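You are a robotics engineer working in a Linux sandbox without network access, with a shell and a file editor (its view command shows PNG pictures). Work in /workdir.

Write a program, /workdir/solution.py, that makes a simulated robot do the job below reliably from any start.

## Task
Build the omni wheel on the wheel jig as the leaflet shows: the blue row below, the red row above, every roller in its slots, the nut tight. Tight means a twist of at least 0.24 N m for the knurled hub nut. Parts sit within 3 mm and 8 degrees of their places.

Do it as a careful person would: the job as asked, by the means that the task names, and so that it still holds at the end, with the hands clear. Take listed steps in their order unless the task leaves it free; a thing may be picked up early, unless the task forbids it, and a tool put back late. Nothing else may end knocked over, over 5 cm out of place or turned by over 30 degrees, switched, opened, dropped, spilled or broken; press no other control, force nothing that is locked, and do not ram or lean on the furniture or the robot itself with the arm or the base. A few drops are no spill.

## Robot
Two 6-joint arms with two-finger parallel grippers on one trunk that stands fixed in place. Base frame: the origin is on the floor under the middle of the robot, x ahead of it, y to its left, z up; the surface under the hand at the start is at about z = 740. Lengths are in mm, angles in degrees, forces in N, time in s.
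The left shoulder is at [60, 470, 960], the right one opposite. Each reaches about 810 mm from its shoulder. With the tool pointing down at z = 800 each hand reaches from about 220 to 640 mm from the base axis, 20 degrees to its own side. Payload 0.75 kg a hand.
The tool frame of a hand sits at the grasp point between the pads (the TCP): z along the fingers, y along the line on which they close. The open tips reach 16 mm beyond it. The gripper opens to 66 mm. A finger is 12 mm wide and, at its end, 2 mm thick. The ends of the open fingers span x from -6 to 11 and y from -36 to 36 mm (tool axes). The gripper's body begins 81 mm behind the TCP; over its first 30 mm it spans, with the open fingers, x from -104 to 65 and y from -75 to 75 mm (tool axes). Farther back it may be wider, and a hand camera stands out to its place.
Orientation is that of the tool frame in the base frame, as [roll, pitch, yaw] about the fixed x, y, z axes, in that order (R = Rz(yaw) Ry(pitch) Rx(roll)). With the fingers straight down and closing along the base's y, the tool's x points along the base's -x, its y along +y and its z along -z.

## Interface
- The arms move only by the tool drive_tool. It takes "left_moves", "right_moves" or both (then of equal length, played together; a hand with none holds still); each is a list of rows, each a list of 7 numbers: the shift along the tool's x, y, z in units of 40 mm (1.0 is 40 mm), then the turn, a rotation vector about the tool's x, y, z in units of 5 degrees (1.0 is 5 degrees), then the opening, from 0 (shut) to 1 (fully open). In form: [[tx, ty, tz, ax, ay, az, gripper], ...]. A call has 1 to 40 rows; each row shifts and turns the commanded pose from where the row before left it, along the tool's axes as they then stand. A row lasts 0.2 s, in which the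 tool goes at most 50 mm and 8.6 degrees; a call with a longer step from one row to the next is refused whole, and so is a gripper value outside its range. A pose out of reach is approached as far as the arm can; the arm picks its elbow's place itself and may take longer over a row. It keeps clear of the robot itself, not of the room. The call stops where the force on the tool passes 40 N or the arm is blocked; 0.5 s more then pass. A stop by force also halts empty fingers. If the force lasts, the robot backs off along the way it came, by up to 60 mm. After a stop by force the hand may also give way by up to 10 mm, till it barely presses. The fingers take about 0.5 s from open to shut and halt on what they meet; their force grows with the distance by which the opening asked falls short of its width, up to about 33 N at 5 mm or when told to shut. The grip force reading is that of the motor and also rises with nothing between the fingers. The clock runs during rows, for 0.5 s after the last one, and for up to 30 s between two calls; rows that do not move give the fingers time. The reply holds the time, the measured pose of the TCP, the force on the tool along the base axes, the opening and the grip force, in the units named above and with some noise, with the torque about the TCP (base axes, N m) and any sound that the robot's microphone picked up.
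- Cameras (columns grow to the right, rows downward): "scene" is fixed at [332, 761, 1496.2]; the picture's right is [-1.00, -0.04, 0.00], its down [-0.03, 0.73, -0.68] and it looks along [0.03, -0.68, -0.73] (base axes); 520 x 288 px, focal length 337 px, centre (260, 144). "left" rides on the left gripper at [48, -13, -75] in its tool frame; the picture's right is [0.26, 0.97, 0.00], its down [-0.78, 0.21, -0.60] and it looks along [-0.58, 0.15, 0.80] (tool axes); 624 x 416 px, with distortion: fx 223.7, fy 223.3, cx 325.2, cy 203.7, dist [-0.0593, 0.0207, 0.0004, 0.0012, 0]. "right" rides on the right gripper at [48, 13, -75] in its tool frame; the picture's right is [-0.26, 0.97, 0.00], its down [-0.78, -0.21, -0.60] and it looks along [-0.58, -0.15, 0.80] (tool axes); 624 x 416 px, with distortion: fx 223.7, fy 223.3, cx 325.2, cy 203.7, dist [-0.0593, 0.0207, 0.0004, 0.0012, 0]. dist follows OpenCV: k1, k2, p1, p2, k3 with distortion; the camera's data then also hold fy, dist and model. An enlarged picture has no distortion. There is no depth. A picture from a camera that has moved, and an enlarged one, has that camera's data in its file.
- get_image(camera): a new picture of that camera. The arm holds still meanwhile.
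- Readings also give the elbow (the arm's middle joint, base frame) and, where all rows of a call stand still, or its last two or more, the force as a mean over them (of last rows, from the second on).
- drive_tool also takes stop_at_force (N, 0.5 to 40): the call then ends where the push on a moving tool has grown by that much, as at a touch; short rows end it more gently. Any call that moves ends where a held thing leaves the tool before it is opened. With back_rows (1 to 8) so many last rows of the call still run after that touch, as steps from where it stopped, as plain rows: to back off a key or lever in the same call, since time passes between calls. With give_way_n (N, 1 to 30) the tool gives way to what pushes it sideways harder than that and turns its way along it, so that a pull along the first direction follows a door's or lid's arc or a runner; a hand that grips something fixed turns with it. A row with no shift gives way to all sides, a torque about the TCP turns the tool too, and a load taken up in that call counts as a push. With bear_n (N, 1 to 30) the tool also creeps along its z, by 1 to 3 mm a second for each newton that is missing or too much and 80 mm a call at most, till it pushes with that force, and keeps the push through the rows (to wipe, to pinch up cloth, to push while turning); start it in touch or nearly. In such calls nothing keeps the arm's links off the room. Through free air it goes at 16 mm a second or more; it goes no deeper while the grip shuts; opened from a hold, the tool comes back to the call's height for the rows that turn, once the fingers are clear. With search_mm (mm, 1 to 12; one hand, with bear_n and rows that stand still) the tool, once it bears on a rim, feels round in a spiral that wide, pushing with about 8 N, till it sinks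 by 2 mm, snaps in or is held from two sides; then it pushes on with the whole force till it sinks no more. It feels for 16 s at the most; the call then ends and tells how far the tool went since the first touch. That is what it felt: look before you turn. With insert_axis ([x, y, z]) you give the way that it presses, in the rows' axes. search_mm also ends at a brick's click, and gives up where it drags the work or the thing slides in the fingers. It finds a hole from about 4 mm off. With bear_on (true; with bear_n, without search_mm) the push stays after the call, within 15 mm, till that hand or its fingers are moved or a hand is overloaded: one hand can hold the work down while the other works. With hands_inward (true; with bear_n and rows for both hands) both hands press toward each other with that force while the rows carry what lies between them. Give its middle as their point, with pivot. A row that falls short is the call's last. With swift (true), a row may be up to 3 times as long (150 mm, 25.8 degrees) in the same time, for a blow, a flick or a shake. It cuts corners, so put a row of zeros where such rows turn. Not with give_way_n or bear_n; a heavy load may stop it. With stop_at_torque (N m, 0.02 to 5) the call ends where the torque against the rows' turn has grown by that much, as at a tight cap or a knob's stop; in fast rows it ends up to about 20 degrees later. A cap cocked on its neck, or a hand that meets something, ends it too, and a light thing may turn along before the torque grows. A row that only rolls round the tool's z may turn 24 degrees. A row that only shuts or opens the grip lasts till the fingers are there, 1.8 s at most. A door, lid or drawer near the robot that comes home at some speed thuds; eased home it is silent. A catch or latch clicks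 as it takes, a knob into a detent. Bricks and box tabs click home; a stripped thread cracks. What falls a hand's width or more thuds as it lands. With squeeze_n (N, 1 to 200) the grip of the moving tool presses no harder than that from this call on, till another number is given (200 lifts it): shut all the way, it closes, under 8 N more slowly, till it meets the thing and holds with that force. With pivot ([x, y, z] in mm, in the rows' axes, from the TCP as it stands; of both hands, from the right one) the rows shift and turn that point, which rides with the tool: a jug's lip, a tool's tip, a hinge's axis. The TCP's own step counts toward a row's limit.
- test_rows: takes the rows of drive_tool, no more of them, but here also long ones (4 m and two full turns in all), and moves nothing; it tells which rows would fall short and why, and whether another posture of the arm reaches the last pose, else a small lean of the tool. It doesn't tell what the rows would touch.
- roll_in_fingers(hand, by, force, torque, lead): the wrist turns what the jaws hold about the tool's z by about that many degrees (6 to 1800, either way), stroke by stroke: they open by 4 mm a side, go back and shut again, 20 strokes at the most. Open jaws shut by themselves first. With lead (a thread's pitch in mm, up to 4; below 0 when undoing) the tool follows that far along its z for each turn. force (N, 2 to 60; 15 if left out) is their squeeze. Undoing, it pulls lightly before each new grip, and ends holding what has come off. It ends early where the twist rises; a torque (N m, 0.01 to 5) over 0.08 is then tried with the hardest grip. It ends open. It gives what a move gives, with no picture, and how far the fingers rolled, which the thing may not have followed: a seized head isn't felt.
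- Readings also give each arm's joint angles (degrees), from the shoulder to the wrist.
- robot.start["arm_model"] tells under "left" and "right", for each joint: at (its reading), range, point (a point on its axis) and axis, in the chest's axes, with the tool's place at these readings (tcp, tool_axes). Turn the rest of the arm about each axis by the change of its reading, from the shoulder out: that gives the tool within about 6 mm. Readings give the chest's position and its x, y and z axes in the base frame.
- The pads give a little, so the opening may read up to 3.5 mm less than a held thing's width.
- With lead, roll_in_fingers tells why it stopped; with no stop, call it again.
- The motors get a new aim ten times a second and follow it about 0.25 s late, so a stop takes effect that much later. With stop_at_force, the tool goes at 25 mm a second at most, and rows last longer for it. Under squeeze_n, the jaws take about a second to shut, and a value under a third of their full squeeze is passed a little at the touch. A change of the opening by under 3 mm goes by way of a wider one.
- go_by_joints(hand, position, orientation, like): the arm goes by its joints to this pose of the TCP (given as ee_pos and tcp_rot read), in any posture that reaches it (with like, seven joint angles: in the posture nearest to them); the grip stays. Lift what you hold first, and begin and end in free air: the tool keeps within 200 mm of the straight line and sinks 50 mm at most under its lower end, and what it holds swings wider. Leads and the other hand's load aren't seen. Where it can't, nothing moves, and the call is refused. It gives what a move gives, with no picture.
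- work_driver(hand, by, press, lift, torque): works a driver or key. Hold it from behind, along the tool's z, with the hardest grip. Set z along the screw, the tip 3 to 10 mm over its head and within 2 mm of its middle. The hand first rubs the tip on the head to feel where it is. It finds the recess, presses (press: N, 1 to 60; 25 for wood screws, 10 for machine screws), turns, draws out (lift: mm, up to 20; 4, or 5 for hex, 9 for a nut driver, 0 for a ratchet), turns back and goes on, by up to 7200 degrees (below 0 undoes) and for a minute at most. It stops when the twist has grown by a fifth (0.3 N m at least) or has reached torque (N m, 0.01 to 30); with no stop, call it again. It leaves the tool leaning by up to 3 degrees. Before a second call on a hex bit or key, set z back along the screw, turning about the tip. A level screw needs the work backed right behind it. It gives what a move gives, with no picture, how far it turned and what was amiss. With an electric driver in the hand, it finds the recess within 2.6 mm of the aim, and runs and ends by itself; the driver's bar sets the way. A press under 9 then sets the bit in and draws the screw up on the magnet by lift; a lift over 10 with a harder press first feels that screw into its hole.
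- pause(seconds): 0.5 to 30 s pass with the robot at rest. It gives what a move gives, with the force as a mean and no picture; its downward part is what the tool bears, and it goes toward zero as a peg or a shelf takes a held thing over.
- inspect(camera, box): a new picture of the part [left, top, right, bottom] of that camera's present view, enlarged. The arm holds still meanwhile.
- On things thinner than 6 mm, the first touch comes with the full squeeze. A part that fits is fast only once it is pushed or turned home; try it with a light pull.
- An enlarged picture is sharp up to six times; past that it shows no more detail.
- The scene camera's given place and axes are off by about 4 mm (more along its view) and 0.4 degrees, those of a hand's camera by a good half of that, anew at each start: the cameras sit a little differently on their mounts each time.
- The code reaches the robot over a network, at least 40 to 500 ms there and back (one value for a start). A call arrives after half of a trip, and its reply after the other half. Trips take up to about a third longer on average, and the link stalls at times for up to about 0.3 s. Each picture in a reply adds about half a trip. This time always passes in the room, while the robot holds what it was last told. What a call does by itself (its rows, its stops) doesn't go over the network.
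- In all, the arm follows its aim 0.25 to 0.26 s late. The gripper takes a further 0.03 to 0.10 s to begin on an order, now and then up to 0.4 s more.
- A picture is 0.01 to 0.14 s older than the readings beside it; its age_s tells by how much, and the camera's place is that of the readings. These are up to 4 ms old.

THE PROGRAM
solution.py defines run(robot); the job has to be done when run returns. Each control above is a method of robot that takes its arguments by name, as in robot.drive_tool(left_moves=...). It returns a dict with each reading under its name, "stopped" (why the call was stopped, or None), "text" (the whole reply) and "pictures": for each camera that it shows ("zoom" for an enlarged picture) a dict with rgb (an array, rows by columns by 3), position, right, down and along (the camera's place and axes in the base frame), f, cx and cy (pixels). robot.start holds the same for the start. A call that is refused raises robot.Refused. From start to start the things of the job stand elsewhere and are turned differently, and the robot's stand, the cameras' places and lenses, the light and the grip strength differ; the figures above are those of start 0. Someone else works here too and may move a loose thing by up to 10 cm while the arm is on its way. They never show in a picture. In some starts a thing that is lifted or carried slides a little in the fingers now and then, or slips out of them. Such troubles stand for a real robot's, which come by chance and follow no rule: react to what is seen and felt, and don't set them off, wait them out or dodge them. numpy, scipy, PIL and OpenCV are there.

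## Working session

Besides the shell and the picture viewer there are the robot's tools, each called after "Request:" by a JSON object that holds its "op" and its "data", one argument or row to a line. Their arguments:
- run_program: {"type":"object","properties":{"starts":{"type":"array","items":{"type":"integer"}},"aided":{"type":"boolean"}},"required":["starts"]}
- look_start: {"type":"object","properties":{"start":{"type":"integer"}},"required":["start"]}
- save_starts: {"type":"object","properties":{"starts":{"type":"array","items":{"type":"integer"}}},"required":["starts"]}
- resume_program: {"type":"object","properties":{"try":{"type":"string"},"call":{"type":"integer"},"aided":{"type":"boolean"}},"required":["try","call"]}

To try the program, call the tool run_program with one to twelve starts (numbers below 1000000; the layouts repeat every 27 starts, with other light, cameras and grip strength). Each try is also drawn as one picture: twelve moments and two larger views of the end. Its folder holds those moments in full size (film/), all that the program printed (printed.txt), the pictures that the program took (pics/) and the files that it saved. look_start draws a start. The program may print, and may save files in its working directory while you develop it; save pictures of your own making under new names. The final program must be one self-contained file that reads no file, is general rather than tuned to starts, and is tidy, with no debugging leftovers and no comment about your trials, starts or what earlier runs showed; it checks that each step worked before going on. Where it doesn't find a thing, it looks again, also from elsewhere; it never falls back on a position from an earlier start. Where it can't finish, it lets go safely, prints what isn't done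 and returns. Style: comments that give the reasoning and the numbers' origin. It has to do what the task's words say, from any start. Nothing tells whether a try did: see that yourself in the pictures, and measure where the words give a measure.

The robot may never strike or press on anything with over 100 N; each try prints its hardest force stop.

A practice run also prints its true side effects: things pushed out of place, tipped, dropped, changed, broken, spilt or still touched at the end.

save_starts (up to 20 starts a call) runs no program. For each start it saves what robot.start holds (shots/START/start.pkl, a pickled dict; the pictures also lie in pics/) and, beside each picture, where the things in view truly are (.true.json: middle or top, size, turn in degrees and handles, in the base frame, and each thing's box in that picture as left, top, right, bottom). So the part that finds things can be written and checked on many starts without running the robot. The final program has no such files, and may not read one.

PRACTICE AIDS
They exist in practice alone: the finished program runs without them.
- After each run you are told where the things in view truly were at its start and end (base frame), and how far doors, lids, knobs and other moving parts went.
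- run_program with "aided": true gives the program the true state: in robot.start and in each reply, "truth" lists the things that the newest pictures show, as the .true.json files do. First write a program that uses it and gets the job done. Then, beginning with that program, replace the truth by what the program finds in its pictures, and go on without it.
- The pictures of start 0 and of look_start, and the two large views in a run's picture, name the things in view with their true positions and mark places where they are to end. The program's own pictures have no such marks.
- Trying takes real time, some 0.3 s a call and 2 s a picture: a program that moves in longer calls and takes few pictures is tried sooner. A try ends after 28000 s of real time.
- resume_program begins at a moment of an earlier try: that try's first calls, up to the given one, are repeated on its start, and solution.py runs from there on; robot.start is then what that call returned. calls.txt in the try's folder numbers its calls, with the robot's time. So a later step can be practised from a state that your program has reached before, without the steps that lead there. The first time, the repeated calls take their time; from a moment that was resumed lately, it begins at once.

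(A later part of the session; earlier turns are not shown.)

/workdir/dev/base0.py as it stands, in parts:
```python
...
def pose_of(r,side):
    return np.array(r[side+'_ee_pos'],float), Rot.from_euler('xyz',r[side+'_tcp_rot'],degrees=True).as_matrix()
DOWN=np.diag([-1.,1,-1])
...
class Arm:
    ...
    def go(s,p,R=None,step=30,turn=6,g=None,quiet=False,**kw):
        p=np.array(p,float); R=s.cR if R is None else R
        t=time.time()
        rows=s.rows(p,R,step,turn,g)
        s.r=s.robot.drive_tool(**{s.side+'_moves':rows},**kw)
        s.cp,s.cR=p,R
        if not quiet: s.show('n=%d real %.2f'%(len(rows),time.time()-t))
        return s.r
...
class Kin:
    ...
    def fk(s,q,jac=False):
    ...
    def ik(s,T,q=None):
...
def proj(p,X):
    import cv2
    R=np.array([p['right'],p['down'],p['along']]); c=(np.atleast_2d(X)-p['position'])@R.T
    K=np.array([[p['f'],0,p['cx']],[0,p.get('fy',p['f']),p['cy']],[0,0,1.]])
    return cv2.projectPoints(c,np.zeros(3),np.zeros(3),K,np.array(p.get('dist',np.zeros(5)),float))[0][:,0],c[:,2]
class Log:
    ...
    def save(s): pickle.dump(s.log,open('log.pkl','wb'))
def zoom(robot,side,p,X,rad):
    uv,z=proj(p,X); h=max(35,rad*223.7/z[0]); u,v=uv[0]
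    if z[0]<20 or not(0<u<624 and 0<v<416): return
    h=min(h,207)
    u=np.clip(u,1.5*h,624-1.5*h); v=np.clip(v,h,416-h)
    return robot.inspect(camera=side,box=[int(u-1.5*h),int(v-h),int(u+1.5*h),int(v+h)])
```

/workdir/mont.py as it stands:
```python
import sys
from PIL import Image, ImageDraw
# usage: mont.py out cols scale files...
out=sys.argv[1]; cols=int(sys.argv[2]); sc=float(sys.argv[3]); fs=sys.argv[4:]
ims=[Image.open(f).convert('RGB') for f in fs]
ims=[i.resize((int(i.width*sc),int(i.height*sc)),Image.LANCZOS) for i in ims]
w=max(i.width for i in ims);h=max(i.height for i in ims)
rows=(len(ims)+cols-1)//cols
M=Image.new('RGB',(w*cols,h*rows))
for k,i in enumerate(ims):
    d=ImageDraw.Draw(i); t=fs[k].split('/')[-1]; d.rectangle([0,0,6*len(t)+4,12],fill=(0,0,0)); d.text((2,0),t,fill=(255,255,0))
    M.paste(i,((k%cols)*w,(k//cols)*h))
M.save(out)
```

```bash
cd /workdir
cat > dev/vis0.py <<'EOF'
import numpy as np, cv2
from scipy.spatial import ConvexHull
from scipy.spatial.transform import Rotation as Rot
cv2.setNumThreads(1)
def TT(R=None,p=(0,0,0)):
    T=np.eye(4); T[:3,:3]=np.eye(3) if R is None else R; T[:3,3]=p; return T
def inv(T): return TT(T[:3,:3].T,-T[:3,:3].T@T[:3,3])
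def ap(T,X): return np.asarray(X)@T[:3,:3].T+T[:3,3]
def rv(v): return cv2.Rodrigues(np.asarray(v,float))[0]
def lg(R): return cv2.Rodrigues(np.ascontiguousarray(R))[0][:,0]
def Rz(a): return rv([0,0,np.radians(a)])
def Ry(a): return rv([0,np.radians(a),0])
def Rx(a): return rv([np.radians(a),0,0])
class View:
    def __init__(s,p):
        s.rgb=p['rgb']; s.f=p['f']; s.c=np.array([p['cx'],p['cy']])-0.5
        if 'dist' in p:
            K=np.array([[p['f'],0,p['cx']-.5],[0,p['fy'],p['cy']-.5],[0,0,1]]);K2=K.copy();K2[1,1]=p['f']
            s.rgb=cv2.undistort(s.rgb,K,np.array(p['dist']),None,K2)
        s.T=TT(Rot.from_matrix(np.array([p['right'],p['down'],p['along']]).T).as_matrix(),p['position'])
    def px(s,X):
        c=ap(inv(s.T),X); return c[...,:2]/c[...,2:]*s.f+s.c
    def rays(s,uv):
        d=(np.asarray(uv,float)-s.c)/s.f
        return np.concatenate([d,np.ones_like(d[...,:1])],-1)@s.T[:3,:3].T
    def on_plane(s,uv,z):
        d=s.rays(uv); return s.T[:3,3]+d*((z-s.T[2,3])/d[...,2:])
class Shape:
    def __init__(s,solids):
        planes=[];s.first=[];E=[]
        for V in solids:
            V=np.asarray(V,float);H=ConvexHull(V)
            s.first.append(len(planes)); planes+=list(np.unique(np.round(H.equations,4),axis=0))
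            for i,nb in enumerate(H.neighbors):
                for k,j in enumerate(nb):
                    if i<j and H.equations[i,:3]@H.equations[j,:3]<0.99999:
                        a,b=np.delete(H.simplices[i],k); E.append([V[a],V[b],H.equations[i,:3],H.equations[j,:3]])
        s.planes=np.array(planes);s.E=np.array(E)
    def hit(s,o,D):
        den=D@s.planes[:,:3].T; num=-(s.planes[:,:3]@o+s.planes[:,3])
        t=num/np.where(np.abs(den)<1e-9,1e-9,den)
        tin=np.maximum.reduceat(np.where(den<0,t,-np.inf),s.first,axis=1)
        tout=np.minimum.reduceat(np.where(den>=0,t,np.inf),s.first,axis=1)
        return np.where((tin<tout)&(tout>0),tin,np.inf).min(1)
    def edges(s,o,step=1.5):
        a,b,n1,n2=s.E.transpose(1,0,2)
        f1=((o-a)*n1).sum(1)>0;f2=((o-a)*n2).sum(1)>0
        sil=f1!=f2; use=sil|(f1&f2&((n1*n2).sum(1)<0.8))
        a,b,n,sil=a[use],b[use],(n1+n2)[use],sil[use]
        L=np.linalg.norm(b-a,axis=1);cum=np.cumsum(L)
        at=np.arange(step/2,cum[-1],step);i=np.searchsorted(cum,at)
        P=b[i]-(b-a)[i]*((cum[i]-at)/L[i])[:,None]
        N=np.cross((b-a)[i],P-o);N/=np.linalg.norm(N,axis=1)[:,None];N*=np.sign((N*n[i]).sum(1)+1e-9)[:,None]
        nn=n[i]/np.linalg.norm(n[i],axis=1)[:,None]
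        t=s.hit(o,P+0.15*np.where(sil[i,None],N,nn)-o)
        ok=t>1
        return P[ok],N[ok],np.isinf(t[ok])&sil[i][ok]
def ring(r,z,n=24,a0=0):
    a=np.radians(a0)+np.arange(n)*2*np.pi/n
    return np.c_[r*np.cos(a),r*np.sin(a),np.full(n,z)]
def hexa(ap_,z,a0=0): return ring(ap_/np.cos(np.pi/6),z,6,30+a0)
def disc_shape(R=48,a=27.5,w=13.5,h=10,boss=None):
    S=[np.r_[hexa(a,0),hexa(a,h)]]
    b=np.degrees(np.arcsin(w/R)); ang=np.radians(np.linspace(b,60-b,5))
    xy=np.r_[np.c_[R*np.cos(ang),R*np.sin(ang)],[[a-1,w]],[(Rz(60)@[a-1,-w,0])[:2]]]
    arm=np.r_[np.c_[xy,np.zeros(len(xy))],np.c_[xy,np.full(len(xy),h)]]
    S+=[arm@Rz(60*k).T for k in range(6)]
    if boss: S.append(np.r_[ring(boss[0],1,36),ring(boss[0],boss[1],36)])
    return Shape(S)
def sample(img,uv):
    return cv2.remap(img,uv[...,0].astype(np.float32),uv[...,1].astype(np.float32),cv2.INTER_LINEAR,borderMode=cv2.BORDER_REPLICATE)
def colour_map(rgb,kind):
    f=cv2.GaussianBlur(rgb.astype(np.float32),(0,0),0.8); r,g,b=f.transpose(2,0,1)
    if kind=='blue': return np.clip(((b-r)/(b+r+20)-0.0)/0.25,0,1)
    return np.clip(((r-g)/(r+g+20)-0.18)/0.22,0,1)
def fit(shape,T,view,kind,sig,reach=(12,6,3,1.5,1,1),dbg=None):
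    """returns pose, residual data"""
    m=colour_map(view.rgb,kind);T0=T.copy();W0=np.diag(1/np.asarray(sig,float)**2)
    col=cv2.GaussianBlur(view.rgb.astype(np.float32),(0,0),0.8)
    for rr in reach:
        o=ap(inv(T),view.T[:3,3]);P,N,outer=shape.edges(o,2.0);P,N=P[outer],N[outer]
        far=np.isinf(shape.hit(o,P+1.0*N-o));P,N=P[far],N[far]
        u=view.px(ap(T,P));n=view.px(ap(T,P+N))-u
        sc=np.median(np.linalg.norm(n,axis=1)); d=0.5/sc if rr<2 else 1/sc
        off=np.arange(-int(rr/d)-4,int(rr/d)+5)*d
        uv=u[:,None]+off[None,:,None]*n[:,None]
        prof=sample(m,uv)
        g=prof[:,:-8]-prof[:,8:]
        if rr<2:
            c=sample(col,uv);cg=np.linalg.norm(c[:,2:-6]-c[:,6:-2],axis=2)
            score=cg*np.clip(g-0.2,0,0.3)
        else: score=g*(1-0.4*np.abs(off[4:-4])/rr)+0.3*(prof[:,3:-5]-prof[:,5:-3])
        k=np.clip(score.argmax(1),1,score.shape[1]-2);I=np.arange(len(k))
        l,c0,r=score[I,k-1],score[I,k],score[I,k+1]
        e=off[4:-4][k]+d*np.clip(0.5*(l-r)/np.minimum(l+r-2*c0,-1e-6),-1,1)
        ok=(g[I,k]>0.5)&(u>3).all(1)&(u<np.array(m.shape[::-1])-4).all(1)
        if ok.sum()<20: return None,None
        Q=u+e[:,None]*n
        tang=np.cross(N,P-o)@T[:3,:3].T
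        tang=np.cross(N@T[:3,:3].T,ap(T,P)-view.T[:3,3])
        M=np.cross(view.rays(Q),tang);M/=np.linalg.norm(M,axis=1)[:,None]
        M*=np.sign((M*(N@T[:3,:3].T)).sum(1))[:,None]
        P_,M_=P[ok],M[ok]
        for it in range(5):
            X=ap(T,P_);res=((X-view.T[:3,3])*M_).sum(1)
            J=np.c_[M_,np.cross(X-T[:3,3],M_)]
            s=max(0.12,1.5*np.median(np.abs(res)));w=1/(1+(res/s)**2)**2/s**2/8
            dx=np.r_[T[:3,3]-T0[:3,3],lg(T[:3,:3]@T0[:3,:3].T)]
            x=-np.linalg.solve(J.T@(J*w[:,None])+W0,J.T@(w*res)+W0@dx)
            T=TT(rv(x[3:])@T[:3,:3],T[:3,3]+x[:3])
    return T,dict(P=P_,M=M_@view.T[:3,:3],res=res,share=(np.abs(res)<0.5).sum()/len(P),Q=Q[ok],N=N[ok])
def draw(view,items,name=None):
    im=np.ascontiguousarray(view.rgb.copy())
    for shape,T in items:
        P,N,outer=shape.edges(ap(inv(T),view.T[:3,3]),1.0)
        for (u,v),o in zip(view.px(ap(T,P)),outer):
            if 0<=u<im.shape[1]-1 and 0<=v<im.shape[0]-1: im[int(round(v)),int(round(u))]=(0,255,0) if o else (255,255,0)
    if name: cv2.imwrite(name,im[...,::-1])
    return im
EOF
cat > dev/cal1.py <<'EOF'
import sys,pickle,time
sys.path.insert(0,'dev')
from vis0 import *
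S=disc_shape()
for st in (1,2,10):
    log=pickle.load(open(f'runs/005_start{st}/log.pkl','rb'))
    tr={t['name']:t for t in log[0][2]['truth']}
    out=[];t0=time.time()
    for i,(n,kw,r) in enumerate(log):
        if n!='get_image': continue
        rec=dict(read={k:v for k,v in log[i-1][2].items() if k.startswith('left')},fits={})
        for j,kind in ((1,'blue'),(2,'red')):
            if i+2>=len(log) or log[i+2][0]!='inspect': continue
            v=View(log[i+j][2]['pictures']['zoom']);t=tr[kind+' slotted disc'];rec['cam']=v.T
            T=TT(Rz(t['yaw']),np.array(t['centre'])-[0,0,5])
            m=(colour_map(v.rgb,kind)>0.6).astype(np.uint8)
            nn,lab,stt,cen=cv2.connectedComponentsWithStats(m)
            u=v.px(T[:3,3]);c=[k for k in range(1,nn) if stt[k,4]>5000]
            if not c: continue
            k=min(c,key=lambda k:np.linalg.norm(cen[k]-u))
            T[:2,3]=v.on_plane(cen[k],758)[:2]
            best=None
            for dy in (0,30):
                F,info=fit(S,T@TT(Rz(dy)),v,kind,[10,10,10,.05,.05,.1])
                if F is not None and (best is None or info['share']>best[1]['share']): best=(F,info,dy)
            if best and best[1]['share']>0.5:
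                rec['fits'][kind]=best
                if len(out) in(3,20,40): draw(v,[(S,best[0])],f'/tmp/f_{st}_{len(out)}_{kind}.png')
        out.append(rec)
    print(st,time.time()-t0,[(k,f[2],round(f[1]['share'],2),round(np.median(np.abs(f[1]['res'])),3)) for o in out[:5] for k,f in o['fits'].items()], sum(len(o['fits']) for o in out))
    start={k:v for k,v in log[0][2].items() if k!='pictures'}
    moves=[(n,kw,{k:v for k,v in r.items() if k.startswith('left')}) for n,kw,r in log if n in('drive_tool','pause')]
    pickle.dump((start,out,moves),open(f'dev/cal_{st}.pkl','wb'))
EOF
python3 dev/cal1.py; python3 mont.py /tmp/m.png 3 1 /tmp/f_1_3_blue.png /tmp/f_2_20_red.png /tmp/f_10_40_blue.png
```

```text
1 4.7630109786987305 [('blue', 0, np.float64(0.61), np.float64(0.215)), ('blue', 0, np.float64(0.53), np.float64(0.156)), ('blue', 0, np.float64(0.56), np.float64(0.17))] 57
2 4.648373126983643 [('blue', 0, np.float64(0.56), np.float64(0.252)), ('blue', 0, np.float64(0.71), np.float64(0.203)), ('blue', 0, np.float64(0.66), np.float64(0.183))] 69
10 3.7522971630096436 [('blue', 0, np.float64(0.59), np.float64(0.263)), ('blue', 0, np.float64(0.55), np.float64(0.213)), ('blue', 0, np.float64(0.53), np.float64(0.157))] 64Traceback (most recent call last):
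  File "/workdir/mont.py", line 5, in <module>
    ims=[Image.open(f).convert('RGB') for f in fs]
         ~~~~~~~~~~^^^
    fp = builtins.open(filename, "rb")
FileNotFoundError: [Errno 2] No such file or directory: '/tmp/f_2_20_red.png'
```

View /tmp/m.png

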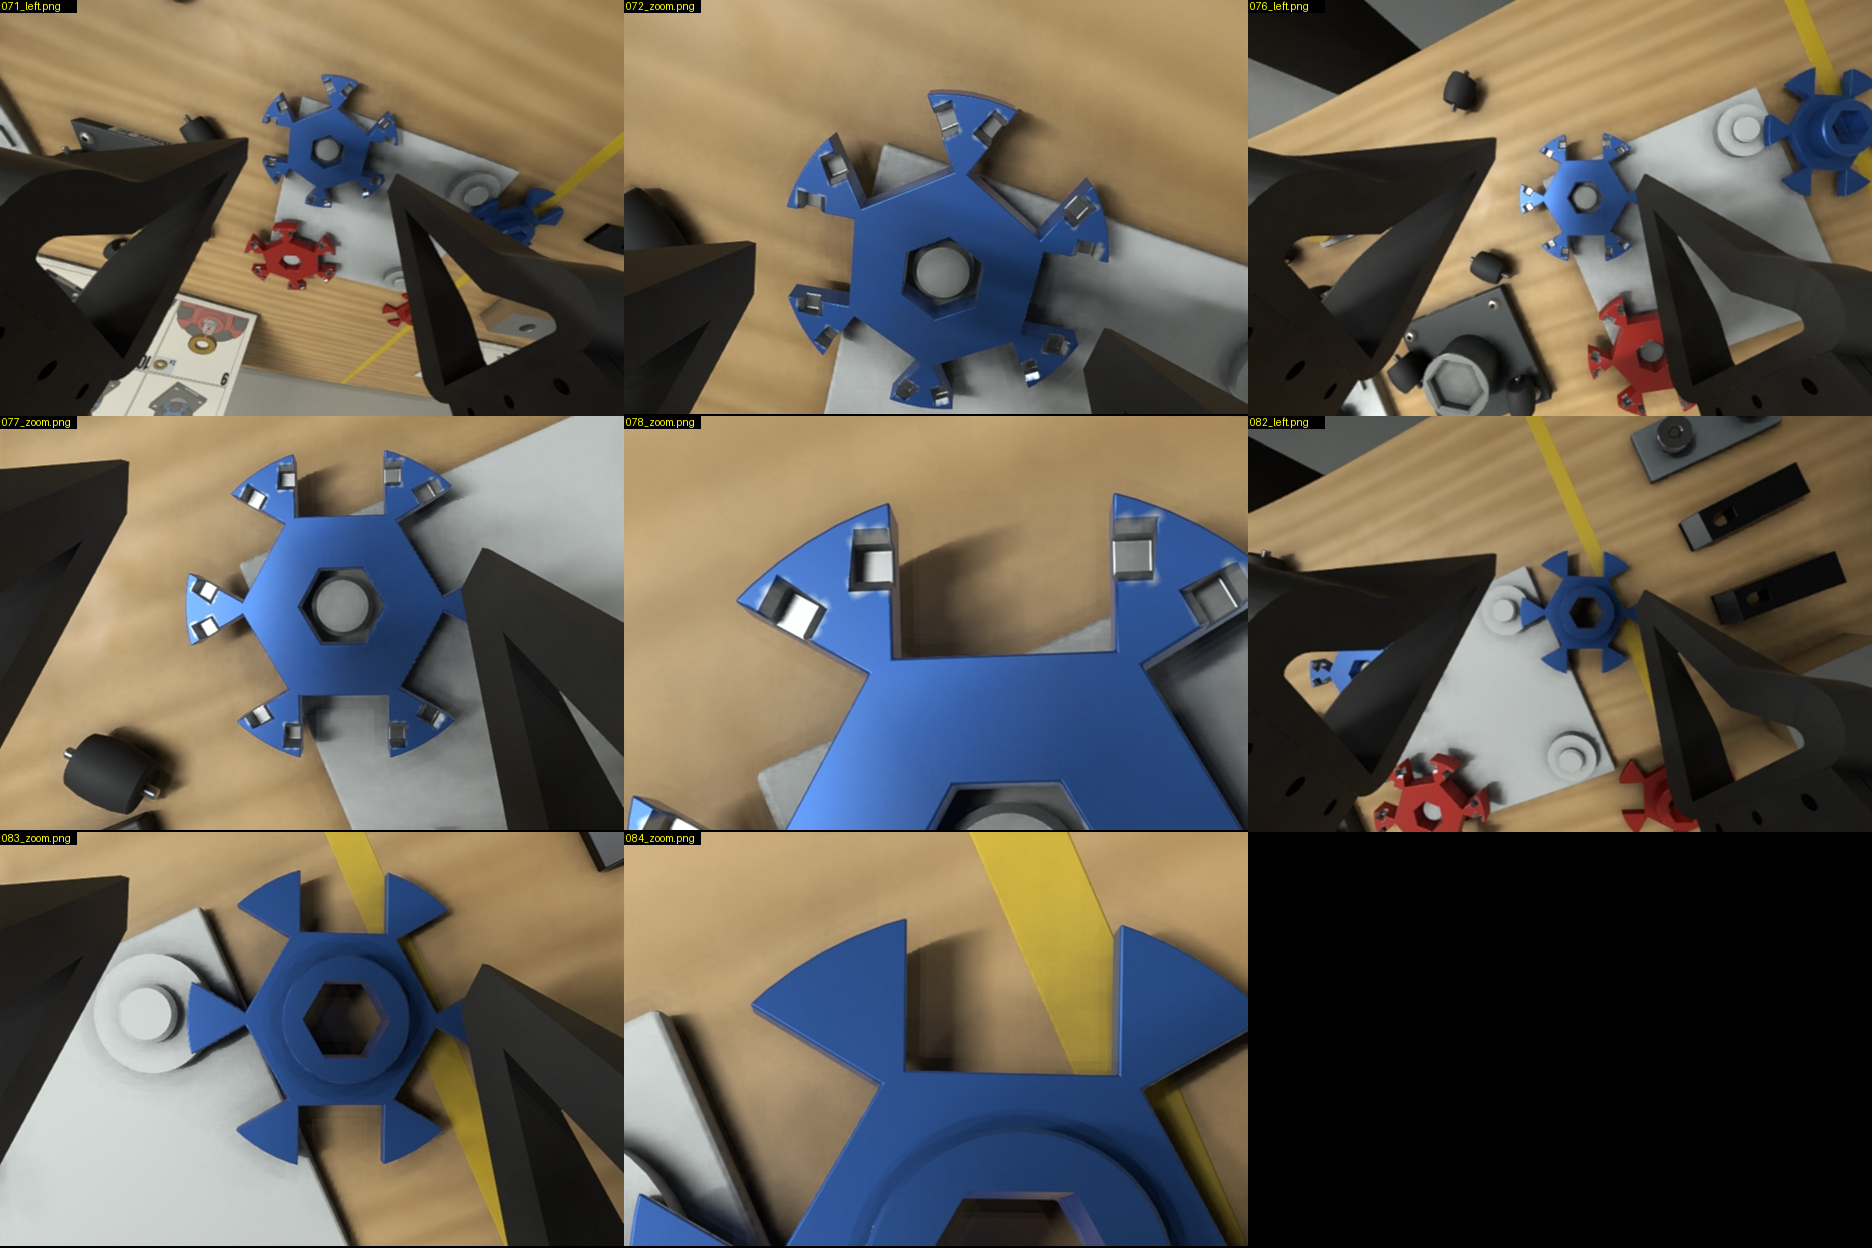

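```bash
cd /workdir; rm /tmp/m.png; ls /tmp/f_*; python3 - <<'EOF'
import sys,pickle
sys.path.insert(0,'dev')
from vis0 import *
for st in (1,2,10):
  start,out,moves=pickle.load(open(f'dev/cal_{st}.pkl','rb'))
  for kind in('blue','red'):
    F=[o['fits'][kind] for o in out if kind in o['fits']]
    P=np.concatenate([f[1]['P'] for f in F]);res=np.concatenate([f[1]['res'] for f in F])
    r=np.hypot(P[:,0],P[:,1]);top=P[:,2]>5
    print(st,kind,len(F),[f[2] for f in F][:5],[(nm,round(np.median(res[m&top]),2).item(),round(np.median(res[m&~top]),2).item()) for nm,m in (('core',r<30),('side',(r>32)&(r<47)),('rim',r>47.5))])
EOF
python3 mont.py /tmp/m.png 2 1 /tmp/f_1_3_blue.png $(ls /tmp/f_*red.png | head -1)
```

```text
/tmp/f_10_20_blue.png
/tmp/f_10_3_blue.png
/tmp/f_10_40_red.png
/tmp/f_1_3_blue.png
/tmp/f_1_40_red.png
/tmp/f_2_20_blue.png
1 blue 21 [0, 0, 0, 0, 0] [('core', 0.46, 0.52), ('side', 0.13, 0.21), ('rim', -0.01, 0.05)]
1 red 36 [0, 0, 0, 0, 0] [('core', 0.48, 0.35), ('side', 0.25, 0.19), ('rim', 0.0, -0.01)]
2 blue 31 [0, 0, 0, 0, 0] [('core', 0.51, 0.49), ('side', 0.16, 0.19), ('rim', 0.0, 0.05)]
2 red 38 [0, 0, 0, 0, 0] [('core', 0.53, 0.45), ('side', 0.26, 0.16), ('rim', 0.01, 0.02)]
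10 blue 23 [0, 0, 0, 0, 0] [('core', 0.43, 0.39), ('side', 0.11, 0.3), ('rim', -0.02, 0.03)]
10 red 41 [0, 0, 0, 0, 0] [('core', 0.46, 0.4), ('side', 0.22, 0.25), ('rim', -0.03, -0.01)]
```

View /tmp/m.png

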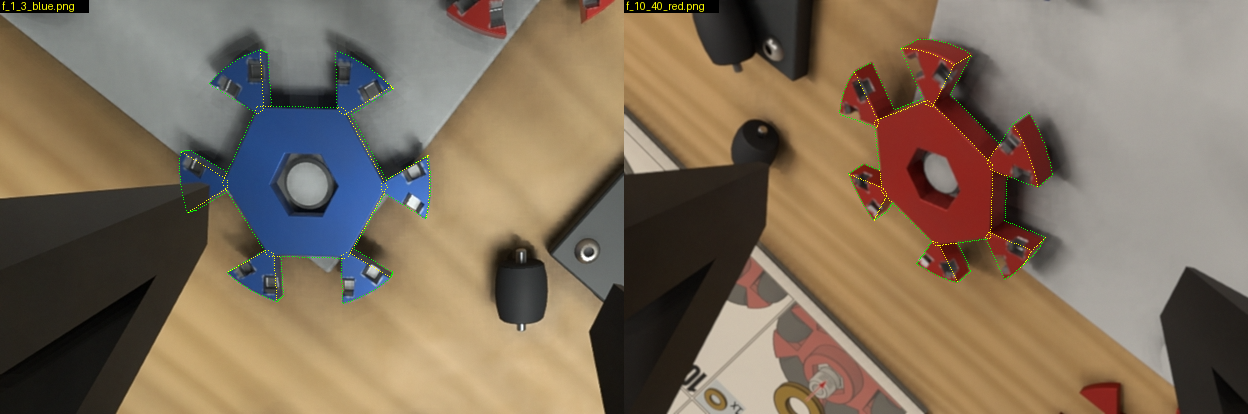

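```bash
cd /workdir; sed -i 's/def disc_shape(R=48,a=27.5,w=13.5/def disc_shape(R=48,a=27.0,w=13.65/' dev/vis0.py; sed -i "s/\['share'\]>0.5/['share']>0.4/" dev/cal1.py; python3 dev/cal1.py | cut -c1-200; cat > dev/cal2.py <<'EOF'
import sys,pickle,time
sys.path.insert(0,'dev')
from base0 import Kin,pose_of
from vis0 import *
from scipy.optimize import least_squares
np.set_printoptions(precision=2,suppress=True,linewidth=170)
def ex(x): return TT(rv(x[3:]),x[:3])
ALL={}
for st in (1,2,10):
    start,out,moves=pickle.load(open(f'dev/cal_{st}.pkl','rb'))
    K=Kin(start,'left');tr={t['name']:t for t in start['truth']}
    qp=None
    for o in out:
        p,R=pose_of(o['read'],'left');o['T']=TT(R,p)
        q=np.radians(np.array(o['read']['left_joint angles'])[[0,1,3,4,5,6]]);o['fkerr']=np.linalg.norm(K.fk(q)[:3,3]-p)
        qq=K.ik(o['T'],q);o['q']=q if qq is None else qq;o['dir']=np.zeros(6) if qp is None else np.sign(q-qp);qp=q
    out=[o for o in out if len(o['fits'])==2]
    print(st,len(out),'fk err',np.mean([o['fkerr'] for o in out]))
    X=[inv(o['T'])@o['cam'] for o in out];print('mount',np.mean([x[:3,3] for x in X],0),np.std([x[:3,3] for x in X],0))
    D={k:TT(Rz(tr[k+' slotted disc']['yaw']),np.array(tr[k+' slotted disc']['centre'])-[0,0,5]) for k in('blue','red')}
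    def resid(o,C,D):
        return np.concatenate([(ap(inv(C)@D[k]@TT(Rz(60*round((np.degrees(lg(f[0][:3,:3]@D[k][:3,:3].T)[2]))/60))),f[1]['P'])*f[1]['M']).sum(1) for k,f in o['fits'].items()])
    rel=np.array([inv(o['fits']['blue'][0])@o['fits']['red'][0] for o in out])
    print('rel',np.median(rel[:,:3,3],0),np.std(rel[:,:3,3],0),(inv(D['blue'])@D['red'])[:3,3])
    D['red']=D['blue']@TT(Rz(11),[*np.median(rel[:,:2,3],0),0])
    for o in out:
        C0=D['blue']@inv(o['fits']['blue'][0])@o['cam']
        r=least_squares(lambda x:resid(o,C0@ex(x),D),np.zeros(6),loss='cauchy',f_scale=0.2,x_scale=[1,1,1,.01,.01,.01])
        o['C']=C0@ex(r.x);o['H']=r.jac.T@r.jac/0.15**2/8
        o['Tt']=o['C']@inv(o['cam'])@o['T']
        o['e']=np.r_[o['Tt'][:3,3]-o['T'][:3,3],lg(o['Tt'][:3,:3]@o['T'][:3,:3].T)]
        o['J']=K.fk(o['q'],True)[1];o['ax']=K.lastax;o['pt']=K.lastpt
    E=np.array([o['e'] for o in out])*[1,1,1,57.3,57.3,57.3]
    print('mean err',E.mean(0),'std',E.std(0))
    if st==1:
        for o in out[::2]: print(np.degrees(o['q']).round(0),o['dir'].astype(int),o['e']*[1,1,1,57.3,57.3,57.3],np.degrees(np.linalg.solve(o['J'],o['e'])))
    for o in out: del o['fits']
    ALL[st]=(start,out)
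pickle.dump(ALL,open('dev/cal_all.pkl','wb'))
EOF
python3 dev/cal2.py
```

```text
1 4.820276975631714 [('blue', 0, np.float64(0.48), np.float64(0.094)), ('blue', 0, np.float64(0.55), np.float64(0.097)), ('red', 0, np.float64(0.5), np.float64(0.061)), ('blue', 0, np.float64(0.67), n
2 4.782540559768677 [('blue', 0, np.float64(0.64), np.float64(0.09)), ('blue', 0, np.float64(0.64), np.float64(0.117)), ('red', 0, np.float64(0.53), np.float64(0.069)), ('blue', 0, np.float64(0.76), n
10 3.744577169418335 [('blue', 0, np.float64(0.52), np.float64(0.091)), ('red', 0, np.float64(0.46), np.float64(0.102)), ('blue', 0, np.float64(0.61), np.float64(0.076)), ('red', 0, np.float64(0.62), 
1 42 fk err 0.4740371721443713
mount [ 47.71 -12.67 -74.84] [0.2  0.22 0.2 ]
rel [ 17.67 125.21   0.07] [0.3  0.17 0.6 ] [ 17.54 124.77   0.  ]
mean err [-0.03  1.5  -0.53 -3.02  0.37  1.34] std [3.06 2.14 2.79 0.66 0.97 0.68]
[ 37.   9. 122. -36.  34. -88.] [ 1 -1  1 -1 -1  1] [-1.41  2.39 -2.01 -2.3   1.07  1.71] [-1.14 -0.37  0.51  3.09 -1.24 -1.  ]
[  24.   57.   38.    1.  108. -114.] [ 1  1  1  1 -1  1] [ 0.93 -1.33 -1.49 -4.23  0.6   0.41] [-1.28 -0.95  1.91  3.64 -2.07 -1.29]
[   5.   43.   59.   23.   95. -119.] [-1  1 -1  1  1 -1] [ 4.4  -0.85  4.2  -4.12 -1.22  1.3 ] [-1.38 -0.57  0.97  3.73 -1.49 -1.66]
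[ 41.  26.  89. -25.  70. -82.] [ 1  1 -1 -1  1  1] [-2.33  0.89 -4.63 -2.9   1.73  0.93] [-1.25 -0.52  0.85  3.3  -1.55 -1.22]
[ 22.  19. 107.   5.  43. -81.] [-1 -1  1  1 -1 -1] [ 3.11  1.82  1.56 -2.82 -0.35  1.95] [-1.42 -0.46  0.73  3.55 -1.57 -1.66]
[   5.   28.   84.   25.   75. -110.] [-1  1 -1  1  1 -1] [ 5.7  -0.11  4.54 -3.54 -1.41  1.84] [-1.43 -0.44  0.7   3.75 -1.37 -1.77]
[ 37.  31.  86. -22.  68. -42.] [ 1  1  1 -1 -1  1] [-1.67  1.97 -3.58 -3.01  1.29  1.08] [-1.35 -0.7   1.16  3.16 -1.79 -1.18]
[ 21.  55.  39.   3. 106. -44.] [ 1  1 -1 -1  1  1] [ 1.34  0.33 -0.95 -3.96  0.27  0.33] [-1.34 -1.11  2.2   3.28 -2.2  -1.49]
[ 16.  12. 110.  14.  45. -69.] [-1 -1  1  1 -1 -1] [ 3.79  1.91  2.7  -2.72 -0.73  2.  ] [-1.41 -0.49  0.71  3.5  -1.45 -1.65]
[ 19.  46.  48.   6. 102. -49.] [ 1  1 -1 -1  1  1] [ 1.61 -0.56  0.16 -3.89 -0.07  0.35] [-1.29 -0.88  1.61  3.28 -1.92 -1.45]
[  9.  12. 107.  22.  54. -65.] [-1 -1 -1  1  1 -1] [ 4.59  1.78  3.31 -2.84 -1.23  2.05] [-1.48 -0.52  0.85  3.61 -1.56 -1.77]
[ 31.  23.  92. -12.  64. -10.] [ 1  1 -1 -1  1  1] [-1.47  1.69 -1.71 -3.1   0.55  1.09] [-1.37 -0.91  1.49  3.11 -1.96 -1.25]
[28. 21. 95. -7. 62. 38.] [ 1 -1  1 -1  1  1] [-1.96  1.58 -0.97 -3.02  0.34  1.21] [-1.33 -0.98  1.6   3.11 -1.86 -1.27]
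[20. 46. 52.  4. 99. 29.] [-1  1 -1  1  1 -1] [-0.43  0.77  0.27 -3.82  0.18  0.39] [-1.36 -1.34  2.39  3.25 -2.11 -1.59]
[ 50.  16. 106. -38.  61.  89.] [ 1  1 -1 -1  1  1] [-5.84  5.57 -5.38 -1.91  2.21  1.43] [-1.09 -0.88  1.35  3.03 -1.18 -0.8 ]
[ 33.  49.  56. -17.  95.  65.] [-1  1 -1  1  1 -1] [-3.69  2.05 -3.52 -3.47  1.55  0.6 ] [-1.25 -1.46  2.62  3.36 -2.15 -1.06]
[14. 42. 69. 13. 83. 52.] [ 1  0  1 -1 -1 -1] [ 0.87 -0.2   1.9  -3.56 -0.41  1.34] [-1.33 -0.91  1.65  3.33 -1.66 -1.62]
[ 19.  28.  84.   7.  71. 112.] [ 1  1 -1 -1  1  1] [-0.34 -1.63  1.1  -3.31  0.15  1.26] [-1.16 -0.63  1.07  3.41 -1.21 -1.3 ]
[ 36.  14. 102. -17.  58. 121.] [-1 -1 -1  1  1 -1] [-4.17  1.05 -2.31 -2.93  1.34  1.18] [-1.22 -0.87  1.26  3.48 -1.38 -1.24]
[  7.   5. 134.  64.  25.  31.] [-1 -1  1  1 -1 -1] [ 3.69  8.42  2.35 -0.95 -0.65  3.35] [-1.2  -0.58  0.83  3.4  -1.14 -1.35]
[ 9. 30. 89. 22. 68. 84.] [-1  1 -1  1 -1 -1] [ 2.54 -0.49  3.59 -2.91 -0.85  1.91] [-1.15 -0.71  1.13  3.28 -1.32 -1.35]
2 54 fk err 0.41566261751123706
mount [ 47.61 -12.64 -74.74] [0.2  0.19 0.15]
rel [ 17.6  125.23   0.02] [0.18 0.11 0.81] [ 18.6  125.02   0.  ]
mean err [ 0.15  2.48  3.73 -2.    0.93  1.79] std [3.22 2.14 1.58 0.33 0.5  0.38]
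10 51 fk err 0.4597031863904171
mount [ 47.67 -12.66 -74.8 ] [0.2  0.18 0.14]
rel [ 17.67 125.36  -0.21] [0.24 0.19 0.56] [ 17.54 124.77   0.  ]
mean err [-0.04  1.69 -1.12 -3.29  1.39  4.51] std [3.21 2.51 3.25 0.25 0.22 0.69]
```

```bash
cd /workdir; cat > dev/cal3.py <<'EOF'
import sys,pickle,time
sys.path.insert(0,'dev')
from vis0 import *
np.set_printoptions(precision=2,suppress=True,linewidth=170)
ALL=pickle.load(open('dev/cal_all.pkl','rb'))
D=np.pi/180
def sk(v): return np.array([[0,-v[2],v[1]],[v[2],0,-v[0]],[-v[1],v[0],0]])
def cols(o):
    C=o['cam'];p=C[:3,3];R=C[:3,:3];ax,pt=o['ax'],o['pt']
    J=np.vstack([np.cross(ax,p-pt).T,ax.T])*D
    com=ap(o['T'],[-10,0,-120])
    g=np.array([0,0,-1.])
    tau=np.array([ax[i]@np.cross(com-pt[i],g) for i in range(6)])*1.0
    fo=(pt[2]+pt[4])/2; up=(pt[1]+pt[2])/2
    tau[1]+=0.7*ax[1]@np.cross(fo-pt[1],g)+0.8*ax[1]@np.cross(up-pt[1],g);tau[2]+=0.7*ax[2]@np.cross(fo-pt[2],g)
    tau*=0.00981;o['tau']=tau
    w=np.r_[o['read']['left_wrist_force'],np.array(o['read']['left_ft_torque'])*1000]; tm=o['J'].T@w/1000
    return dict(off=(J,3),mount=(np.vstack([R,0*R]),2),mrot=(np.vstack([0*R,R])*D,.3),
      base=(np.c_[np.eye(6)[:,:2]],0.6),bz=(np.eye(6)[:,2:3],3),
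      btilt=(np.vstack([-sk(p-pt[1]),np.eye(3)])[:,:2]*D,1),
      sag=((J*tau)[:,1:],1),back=(J*o['dir'],.3),gsign=((J*np.tanh(tau/0.03))[:,3:],.5),mot=(J*tm,.5),
      links=(np.vstack([np.c_[(pt[2]-pt[1])/306,(pt[4]-pt[2])/300],np.zeros((3,2))]),2))
for use in (['off','mount','mrot','base'],['off','mount','mrot','base','sag'],['off','mount','mrot','base','sag','gsign','back'],['off','mount','mrot','base','sag','gsign','back','bz','btilt','links'],['off','mount','mrot','base','sag','gsign','mot']):
  print('==',use)
  for st,(start,out) in ALL.items():
    A=[];b=[];raw=[]
    for o in out:
        c=cols(o);M=np.hstack([c[k][0] for k in use]);sig=np.concatenate([[c[k][1]]*c[k][0].shape[1] for k in use])
        e=np.r_[o['C'][:3,3]-o['cam'][:3,3],lg(o['C'][:3,:3]@o['cam'][:3,:3].T)]
        B=np.kron(np.eye(2),o['C'][:3,:3]);cov=B@np.linalg.inv(o['H'])@B.T+np.diag([.15]*3+[.03*D]*3)**2
        W=np.linalg.cholesky(np.linalg.inv(cov)).T
        A.append(W@M);b.append(W@e);raw.append((M,e,o['T'][:3,3]-o['cam'][:3,3]))
    A=np.vstack(A+[np.diag(1/sig)]);b=np.concatenate(b+[0*sig])
    x=np.linalg.lstsq(A,b,rcond=None)[0]
    r=np.array([np.r_[(e-M@x)[:3]+np.cross((e-M@x)[3:],d),(e-M@x)[3:]/D] for M,e,d in raw])
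    i=0;s=''
    for k in use: n=c[k][0].shape[1];s+=f' {k}{x[i:i+n]}';i+=n
    print(st,'chi %.2f'%np.sqrt(np.mean((A@x-b)**2)),'res@tcp',r.std(0),s)
EOF
python3 dev/cal3.py
```

```text
== ['off', 'mount', 'mrot', 'base']
1 chi 0.98 res@tcp [0.22 0.33 0.32 0.13 0.08 0.04]  off[-1.17 -0.35  0.27  3.47 -1.03 -1.4 ] mount[ 1.3  -1.28  1.2 ] mrot[-0.23  0.17  0.03] base[-1.94  1.95]
2 chi 1.00 res@tcp [0.25 0.42 0.34 0.17 0.09 0.03]  off[-0.88  0.12 -0.22  2.29  0.04 -0.2 ] mount[ 3.15  3.   -2.88] mrot[ 0.3   0.01 -0.07] base[-1.38  0.6 ]
10 chi 0.86 res@tcp [0.27 0.35 0.25 0.13 0.1  0.04]  off[-1.21  0.09 -0.33  3.87  0.15  1.83] mount[-0.43 -1.35  1.24] mrot[-0.08 -0.05 -0.12] base[-0.66  2.43]
== ['off', 'mount', 'mrot', 'base', 'sag']
1 chi 0.82 res@tcp [0.22 0.32 0.23 0.12 0.07 0.03]  off[-1.2  -0.43  0.51  3.48 -1.01 -1.4 ] mount[ 1.34 -1.11  0.96] mrot[-0.2   0.16  0.05] base[-2.1   1.85] sag[ 0.02 -0.08 -0.23  0.04  0.55]
2 chi 0.95 res@tcp [0.25 0.41 0.35 0.16 0.09 0.03]  off[-0.87  0.08 -0.29  2.28  0.   -0.18] mount[ 3.14  3.05 -2.94] mrot[ 0.3   0.01 -0.07] base[-1.06  0.5 ] sag[-0.    0.04  0.06 -0.13  0.18]
10 chi 0.77 res@tcp [0.27 0.37 0.26 0.14 0.08 0.04]  off[-1.22  0.2  -0.39  3.87  0.13  1.85] mount[-0.43 -1.14  0.9 ] mrot[-0.07 -0.06 -0.09] base[-0.74  2.39] sag[-0.    0.01 -0.16 -0.2   0.11]
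== ['off', 'mount', 'mrot', 'base', 'sag', 'gsign', 'back']
1 chi 0.78 res@tcp [0.21 0.31 0.24 0.12 0.07 0.03]  off[-1.21 -0.41  0.54  3.48 -1.01 -1.4 ] mount[ 1.35 -1.08  0.95] mrot[-0.2   0.15  0.05] base[-2.16  1.81] sag[ 0.02 -0.1  -0.13 -0.03 -0.28] gsign[-0.02  0.02  0.04] back[ 0.   -0.   -0.    0.01  0.    0.  ]
2 chi 0.93 res@tcp [0.25 0.41 0.34 0.16 0.09 0.03]  off[-0.87  0.09 -0.33  2.28  0.   -0.18] mount[ 3.14  3.02 -2.91] mrot[ 0.3   0.01 -0.07] base[-1.02  0.48] sag[-0.    0.06  0.07 -0.15  0.1 ] gsign[-0.  0.  0.] back[ 0.    0.01  0.01 -0.    0.01 -0.  ]
10 chi 0.74 res@tcp [0.27 0.36 0.25 0.14 0.09 0.04]  off[-1.22  0.17 -0.32  3.87  0.14  1.85] mount[-0.43 -1.17  0.97] mrot[-0.06 -0.06 -0.1 ] base[-0.69  2.33] sag[-0.   -0.01 -0.1  -0.15 -0.41] gsign[-0.   -0.    0.02] back[ 0.01  0.    0.    0.01  0.01 -0.01]
== ['off', 'mount', 'mrot', 'base', 'sag', 'gsign', 'back', 'bz', 'btilt', 'links']
1 chi 0.72 res@tcp [0.2  0.29 0.25 0.12 0.07 0.03]  off[-1.2  -0.4   0.53  3.5  -0.96 -1.38] mount[ 1.41 -0.1  -0.26] mrot[-0.17  0.14  0.07] base[-1.26  1.31] sag[ 0.03 -0.1  -0.23 -0.11 -0.26] gsign[-0.03  0.02  0.04] back[ 0.    0.   -0.    0.01  0.   -0.  ] bz[-1.35] btilt[ 0.03 -0.12] links[-0.9 -0.5]
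2 chi 0.56 res@tcp [0.19 0.27 0.24 0.11 0.07 0.02]  off[-0.94 -0.54 -0.15  2.22  0.04 -0.24] mount[ 3.03  2.3  -2.23] mrot[ 0.26  0.04 -0.05] base[-1.3   0.89] sag[-0.    0.01 -0.08 -0.07  0.18] gsign[-0.  0. -0.] back[ 0.    0.01  0.01  0.    0.   -0.  ] bz[-0.32] btilt[-0.07  0.58] links[ 0.56 -0.03]
10 chi 0.72 res@tcp [0.27 0.34 0.23 0.13 0.08 0.04]  off[-1.22 -0.28 -0.17  3.86  0.18  1.86] mount[-0.46 -1.3   1.08] mrot[-0.06 -0.06 -0.09] base[-0.66  2.5 ] sag[ 0.01 -0.04 -0.23 -0.16 -0.33] gsign[-0.   -0.    0.02] back[ 0.01  0.    0.    0.01  0.01 -0.01] bz[-0.4] btilt[0.06 0.27] links[0.11 0.19]
== ['off', 'mount', 'mrot', 'base', 'sag', 'gsign', 'mot']
1 chi 0.78 res@tcp [0.21 0.31 0.23 0.12 0.07 0.03]  off[-1.21 -0.4   0.53  3.48 -1.01 -1.4 ] mount[ 1.34 -1.09  0.96] mrot[-0.2   0.16  0.06] base[-2.18  1.82] sag[ 0.02 -0.09 -0.15 -0.02 -0.13] gsign[-0.02  0.02  0.03] mot[-0.01 -0.01  0.   -0.02 -0.    0.1 ]
2 chi 0.93 res@tcp [0.25 0.41 0.34 0.16 0.09 0.03]  off[-0.87  0.07 -0.3   2.29 -0.   -0.18] mount[ 3.13  3.04 -2.92] mrot[ 0.3   0.01 -0.07] base[-1.02  0.49] sag[ 0.    0.05  0.06 -0.16  0.05] gsign[-0.    0.01  0.  ] mot[-0.01 -0.01 -0.    0.01  0.01  0.  ]
10 chi 0.74 res@tcp [0.26 0.37 0.25 0.14 0.08 0.04]  off[-1.21  0.16 -0.34  3.87  0.13  1.86] mount[-0.44 -1.15  0.93] mrot[-0.07 -0.06 -0.09] base[-0.66  2.41] sag[-0.   -0.   -0.13 -0.15 -0.2 ] gsign[-0.01 -0.    0.01] mot[-0.01 -0.   -0.    0.02  0.01  0.04]
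```

```bash
cd /workdir
cat dev/base0.py > solution.py; cat >> solution.py <<'EOF'
def run(robot):
    robot=Log(robot)
    L=Arm(robot,'left');Rr=Arm(robot,'right');K=Kin(robot.start,'left')
    Rr.go([330,-400,1000],DOWN,quiet=True)
    def look(X,dist,yaw,pitch,rad):
        R=Rz(yaw)@Ry(pitch)@DOWN@Rz(15)
        d=np.array([-0.58,0.15,0.8])-0.25*np.array([-0.78,0.21,-0.6]); d/=np.linalg.norm(d)
        p=np.array(X)-R@d*dist-R@np.array([48,-13,-75.])
        if K.ik(TT(R,p)) is None or p[2]<840: print('no',X,yaw,pitch,p.round()); return
        L.go(p,R,step=45,turn=8,quiet=True); L.r=robot.pause(seconds=0.5)
        pic=robot.inspect(camera='left',box=[0,0,624,416])['pictures']['zoom']
        zoom(robot,'left',pic,np.array(X),rad); return pic
    for X,rad,dist in (([289,6,776],50,190),([346,70,752],30,200),([345,172,746],25,200),([508,150,770],60,170),([299,230,751],25,200)):
        for yaw,pitch,k in ((-60,22,1),(-70,-15,1.2),(-40,-40,1.7),(40,-10,1.2)):
            look(X,dist*k,yaw,pitch,rad)
    pic=look([740,110,850],260,-5,-28,110)
    for r in range(3):
        for c in range(3): robot.inspect(camera='left',box=[130+c*130,40+r*75,130+c*130+150,40+r*75+100])
    L.go([420,0,860],DOWN,quiet=True)
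    for g in (1,0.7,0.35,0):
        L.go(L.cp,g=g,quiet=True);robot.pause(seconds=0.5)
        robot.inspect(camera='left',box=[0,0,624,416]);robot.inspect(camera='left',box=[205,100,445,260])
    L.go([350,60,950],Rz(-70)@Ry(-30)@DOWN@Rz(15),g=1,quiet=True)
    for yaw,g in ((20,0.4),(110,0.4),(20,1),(-30,0.0)):
        Rr.go([400,-140,880],Rz(yaw)@DOWN,g=g,quiet=True);robot.pause(seconds=0.5)
        pic=robot.inspect(camera='left',box=[0,0,624,416])['pictures']['zoom']
        zoom(robot,'left',pic,np.array([400,-140,895]),50)
    robot.save()
EOF
```

```text
(no output)
```

Request:
{"op": "run_program", "data": {
  "starts": [1],
  "aided": true
}}

```text
start 1: the program ran to its end; ended at 113 s after 107 calls; force stops 2, the hardest at 47 N; side effects: none; picture: runs/006_start1/film.png
truly, at the start (base frame, mm): hexagon hub middle [289.0, 6.0, 776.0], turned -33.0 degrees; blue slotted disc middle [419.0, 289.0, 758.0], turned -82.0 degrees; blue cover disc middle [445.0, 470.0, 754.0], turned -84.0 degrees; rubber roller middle [299.0, 230.0, 751.0], turned 46.0 degrees; rubber roller middle [473.0, -194.0, 751.0], turned -96.0 degrees; rubber roller middle [620.0, -73.0, 751.0], turned 111.0 degrees; rubber roller middle [440.0, 196.0, 751.0], turned -47.0 degrees; rubber roller middle [608.0, 158.0, 751.0], turned 44.0 degrees; rubber roller middle [654.0, -238.0, 751.0], turned -8.0 degrees; red slotted disc middle [545.0, 289.0, 758.0], turned -71.0 degrees; red cover disc middle [612.0, 479.0, 748.0], turned 131.0 degrees; rubber roller middle [516.0, 8.0, 759.0], turned -90.0 degrees; rubber roller middle [407.0, 39.0, 759.0], turned -179.0 degrees; rubber roller middle [492.0, 99.0, 761.0], turned 109.0 degrees; rubber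 roller middle [612.0, 91.0, 751.0], turned -126.0 degrees; rubber roller middle [543.0, 181.0, 761.0], turned 76.0 degrees
truly, at the end (base frame, mm): hexagon hub middle [289.0, 6.0, 776.0], turned -33.0 degrees; blue slotted disc middle [419.0, 289.0, 758.0], turned -82.0 degrees; blue cover disc middle [445.0, 470.0, 754.0], turned -84.0 degrees; rubber roller middle [299.0, 230.0, 751.0], turned 46.0 degrees; rubber roller middle [473.0, -194.0, 751.0], turned -96.0 degrees; rubber roller middle [620.0, -73.0, 751.0], turned 111.0 degrees; rubber roller middle [440.0, 196.0, 751.0], turned -47.0 degrees; rubber roller middle [608.0, 158.0, 751.0], turned 44.0 degrees; red slotted disc middle [545.0, 289.0, 758.0], turned -71.0 degrees; red cover disc middle [612.0, 479.0, 748.0], turned 131.0 degrees; rubber roller middle [516.0, 8.0, 759.0], turned -90.0 degrees; rubber roller middle [407.0, 39.0, 759.0], turned -179.0 degrees; rubber roller middle [492.0, 99.0, 761.0], turned 109.0 degrees; rubber roller middle [612.0, 91.0, 751.0], turned -126.0 degrees; rubber roller middle [543.0, 181.0, 761.0], turned 76.0 degrees; rubber roller middle [353.0, 6.0, 751.0], turned 136.0 degrees
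no [289, 6, 776] -60 22 [298.  -7. 878.]
no [508, 150, 770] -60 22 [517. 137. 852.]
no [299, 230, 751] -40 -40 [135. 370. 882.]
no [740, 110, 850] -5 -28 [619. 122. 972.]
```

```bash
cd /workdir; python3 - <<'EOF'
import pickle
log=pickle.load(open('runs/006_start1/log.pkl','rb'))
for i,(n,kw,r) in enumerate(log):
    if r['stopped']: print(i,r['stopped'],r['left_ee_pos'],r['left_joint angles'],log[i+1][2]['left_ee_pos'],r['right_ee_pos'])
print([(i,round(r['pictures']['zoom']['f'])) for i,(n,kw,r) in enumerate(log) if n=='inspect'])
EOF
ls runs/006_start1/pics/*zoom.png | wc -l; python3 mont.py /tmp/m.png 4 0.75 $(ls runs/006_start1/pics/*zoom.png | head -34 | sed -n '2~2p' | head -16)
```

```text
66 stopped in row 14 (left hand): the force on the tool passed its limit at 40 N (the readings are from after the stop); the commanded pose is now the measured one [387.0, 411.3, 774.6] [29.3, 34.2, 0.0, 152.8, -143.0, 64.7, 146.4] [387.0, 411.3, 774.7] [329.0, -399.8, 997.7]
78 stopped in row 3 (left hand): the force on the tool passed its limit at 47 N (the readings are from after the stop); the commanded pose is now the measured one [386.8, 410.3, 775.7] [32.6, 34.4, 0.0, 151.4, -135.7, 64.2, 142.4] [386.8, 411.5, 775.8] [329.0, -399.8, 997.6]
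[(4, 214), (5, 888), (8, 214), (9, 1260), (12, 214), (13, 895), (16, 214), (17, 1297), (20, 214), (21, 1299), (24, 214), (25, 1296), (28, 214), (29, 1296), (32, 214), (33, 1296), (36, 214), (37, 1296), (40, 214), (41, 1294), (44, 214), (45, 1296), (48, 214), (49, 667), (52, 214), (53, 944), (56, 214), (57, 922), (60, 214), (61, 1222), (64, 214), (65, 1223), (68, 214), (69, 860), (70, 879), (71, 868), (72, 880), (73, 910), (74, 883), (75, 882), (76, 912), (77, 884), (81, 214), (82, 563), (85, 214), (86, 563), (89, 214), (90, 563), (93, 214), (94, 563), (98, 214), (101, 214), (104, 214), (107, 214)]
54
```

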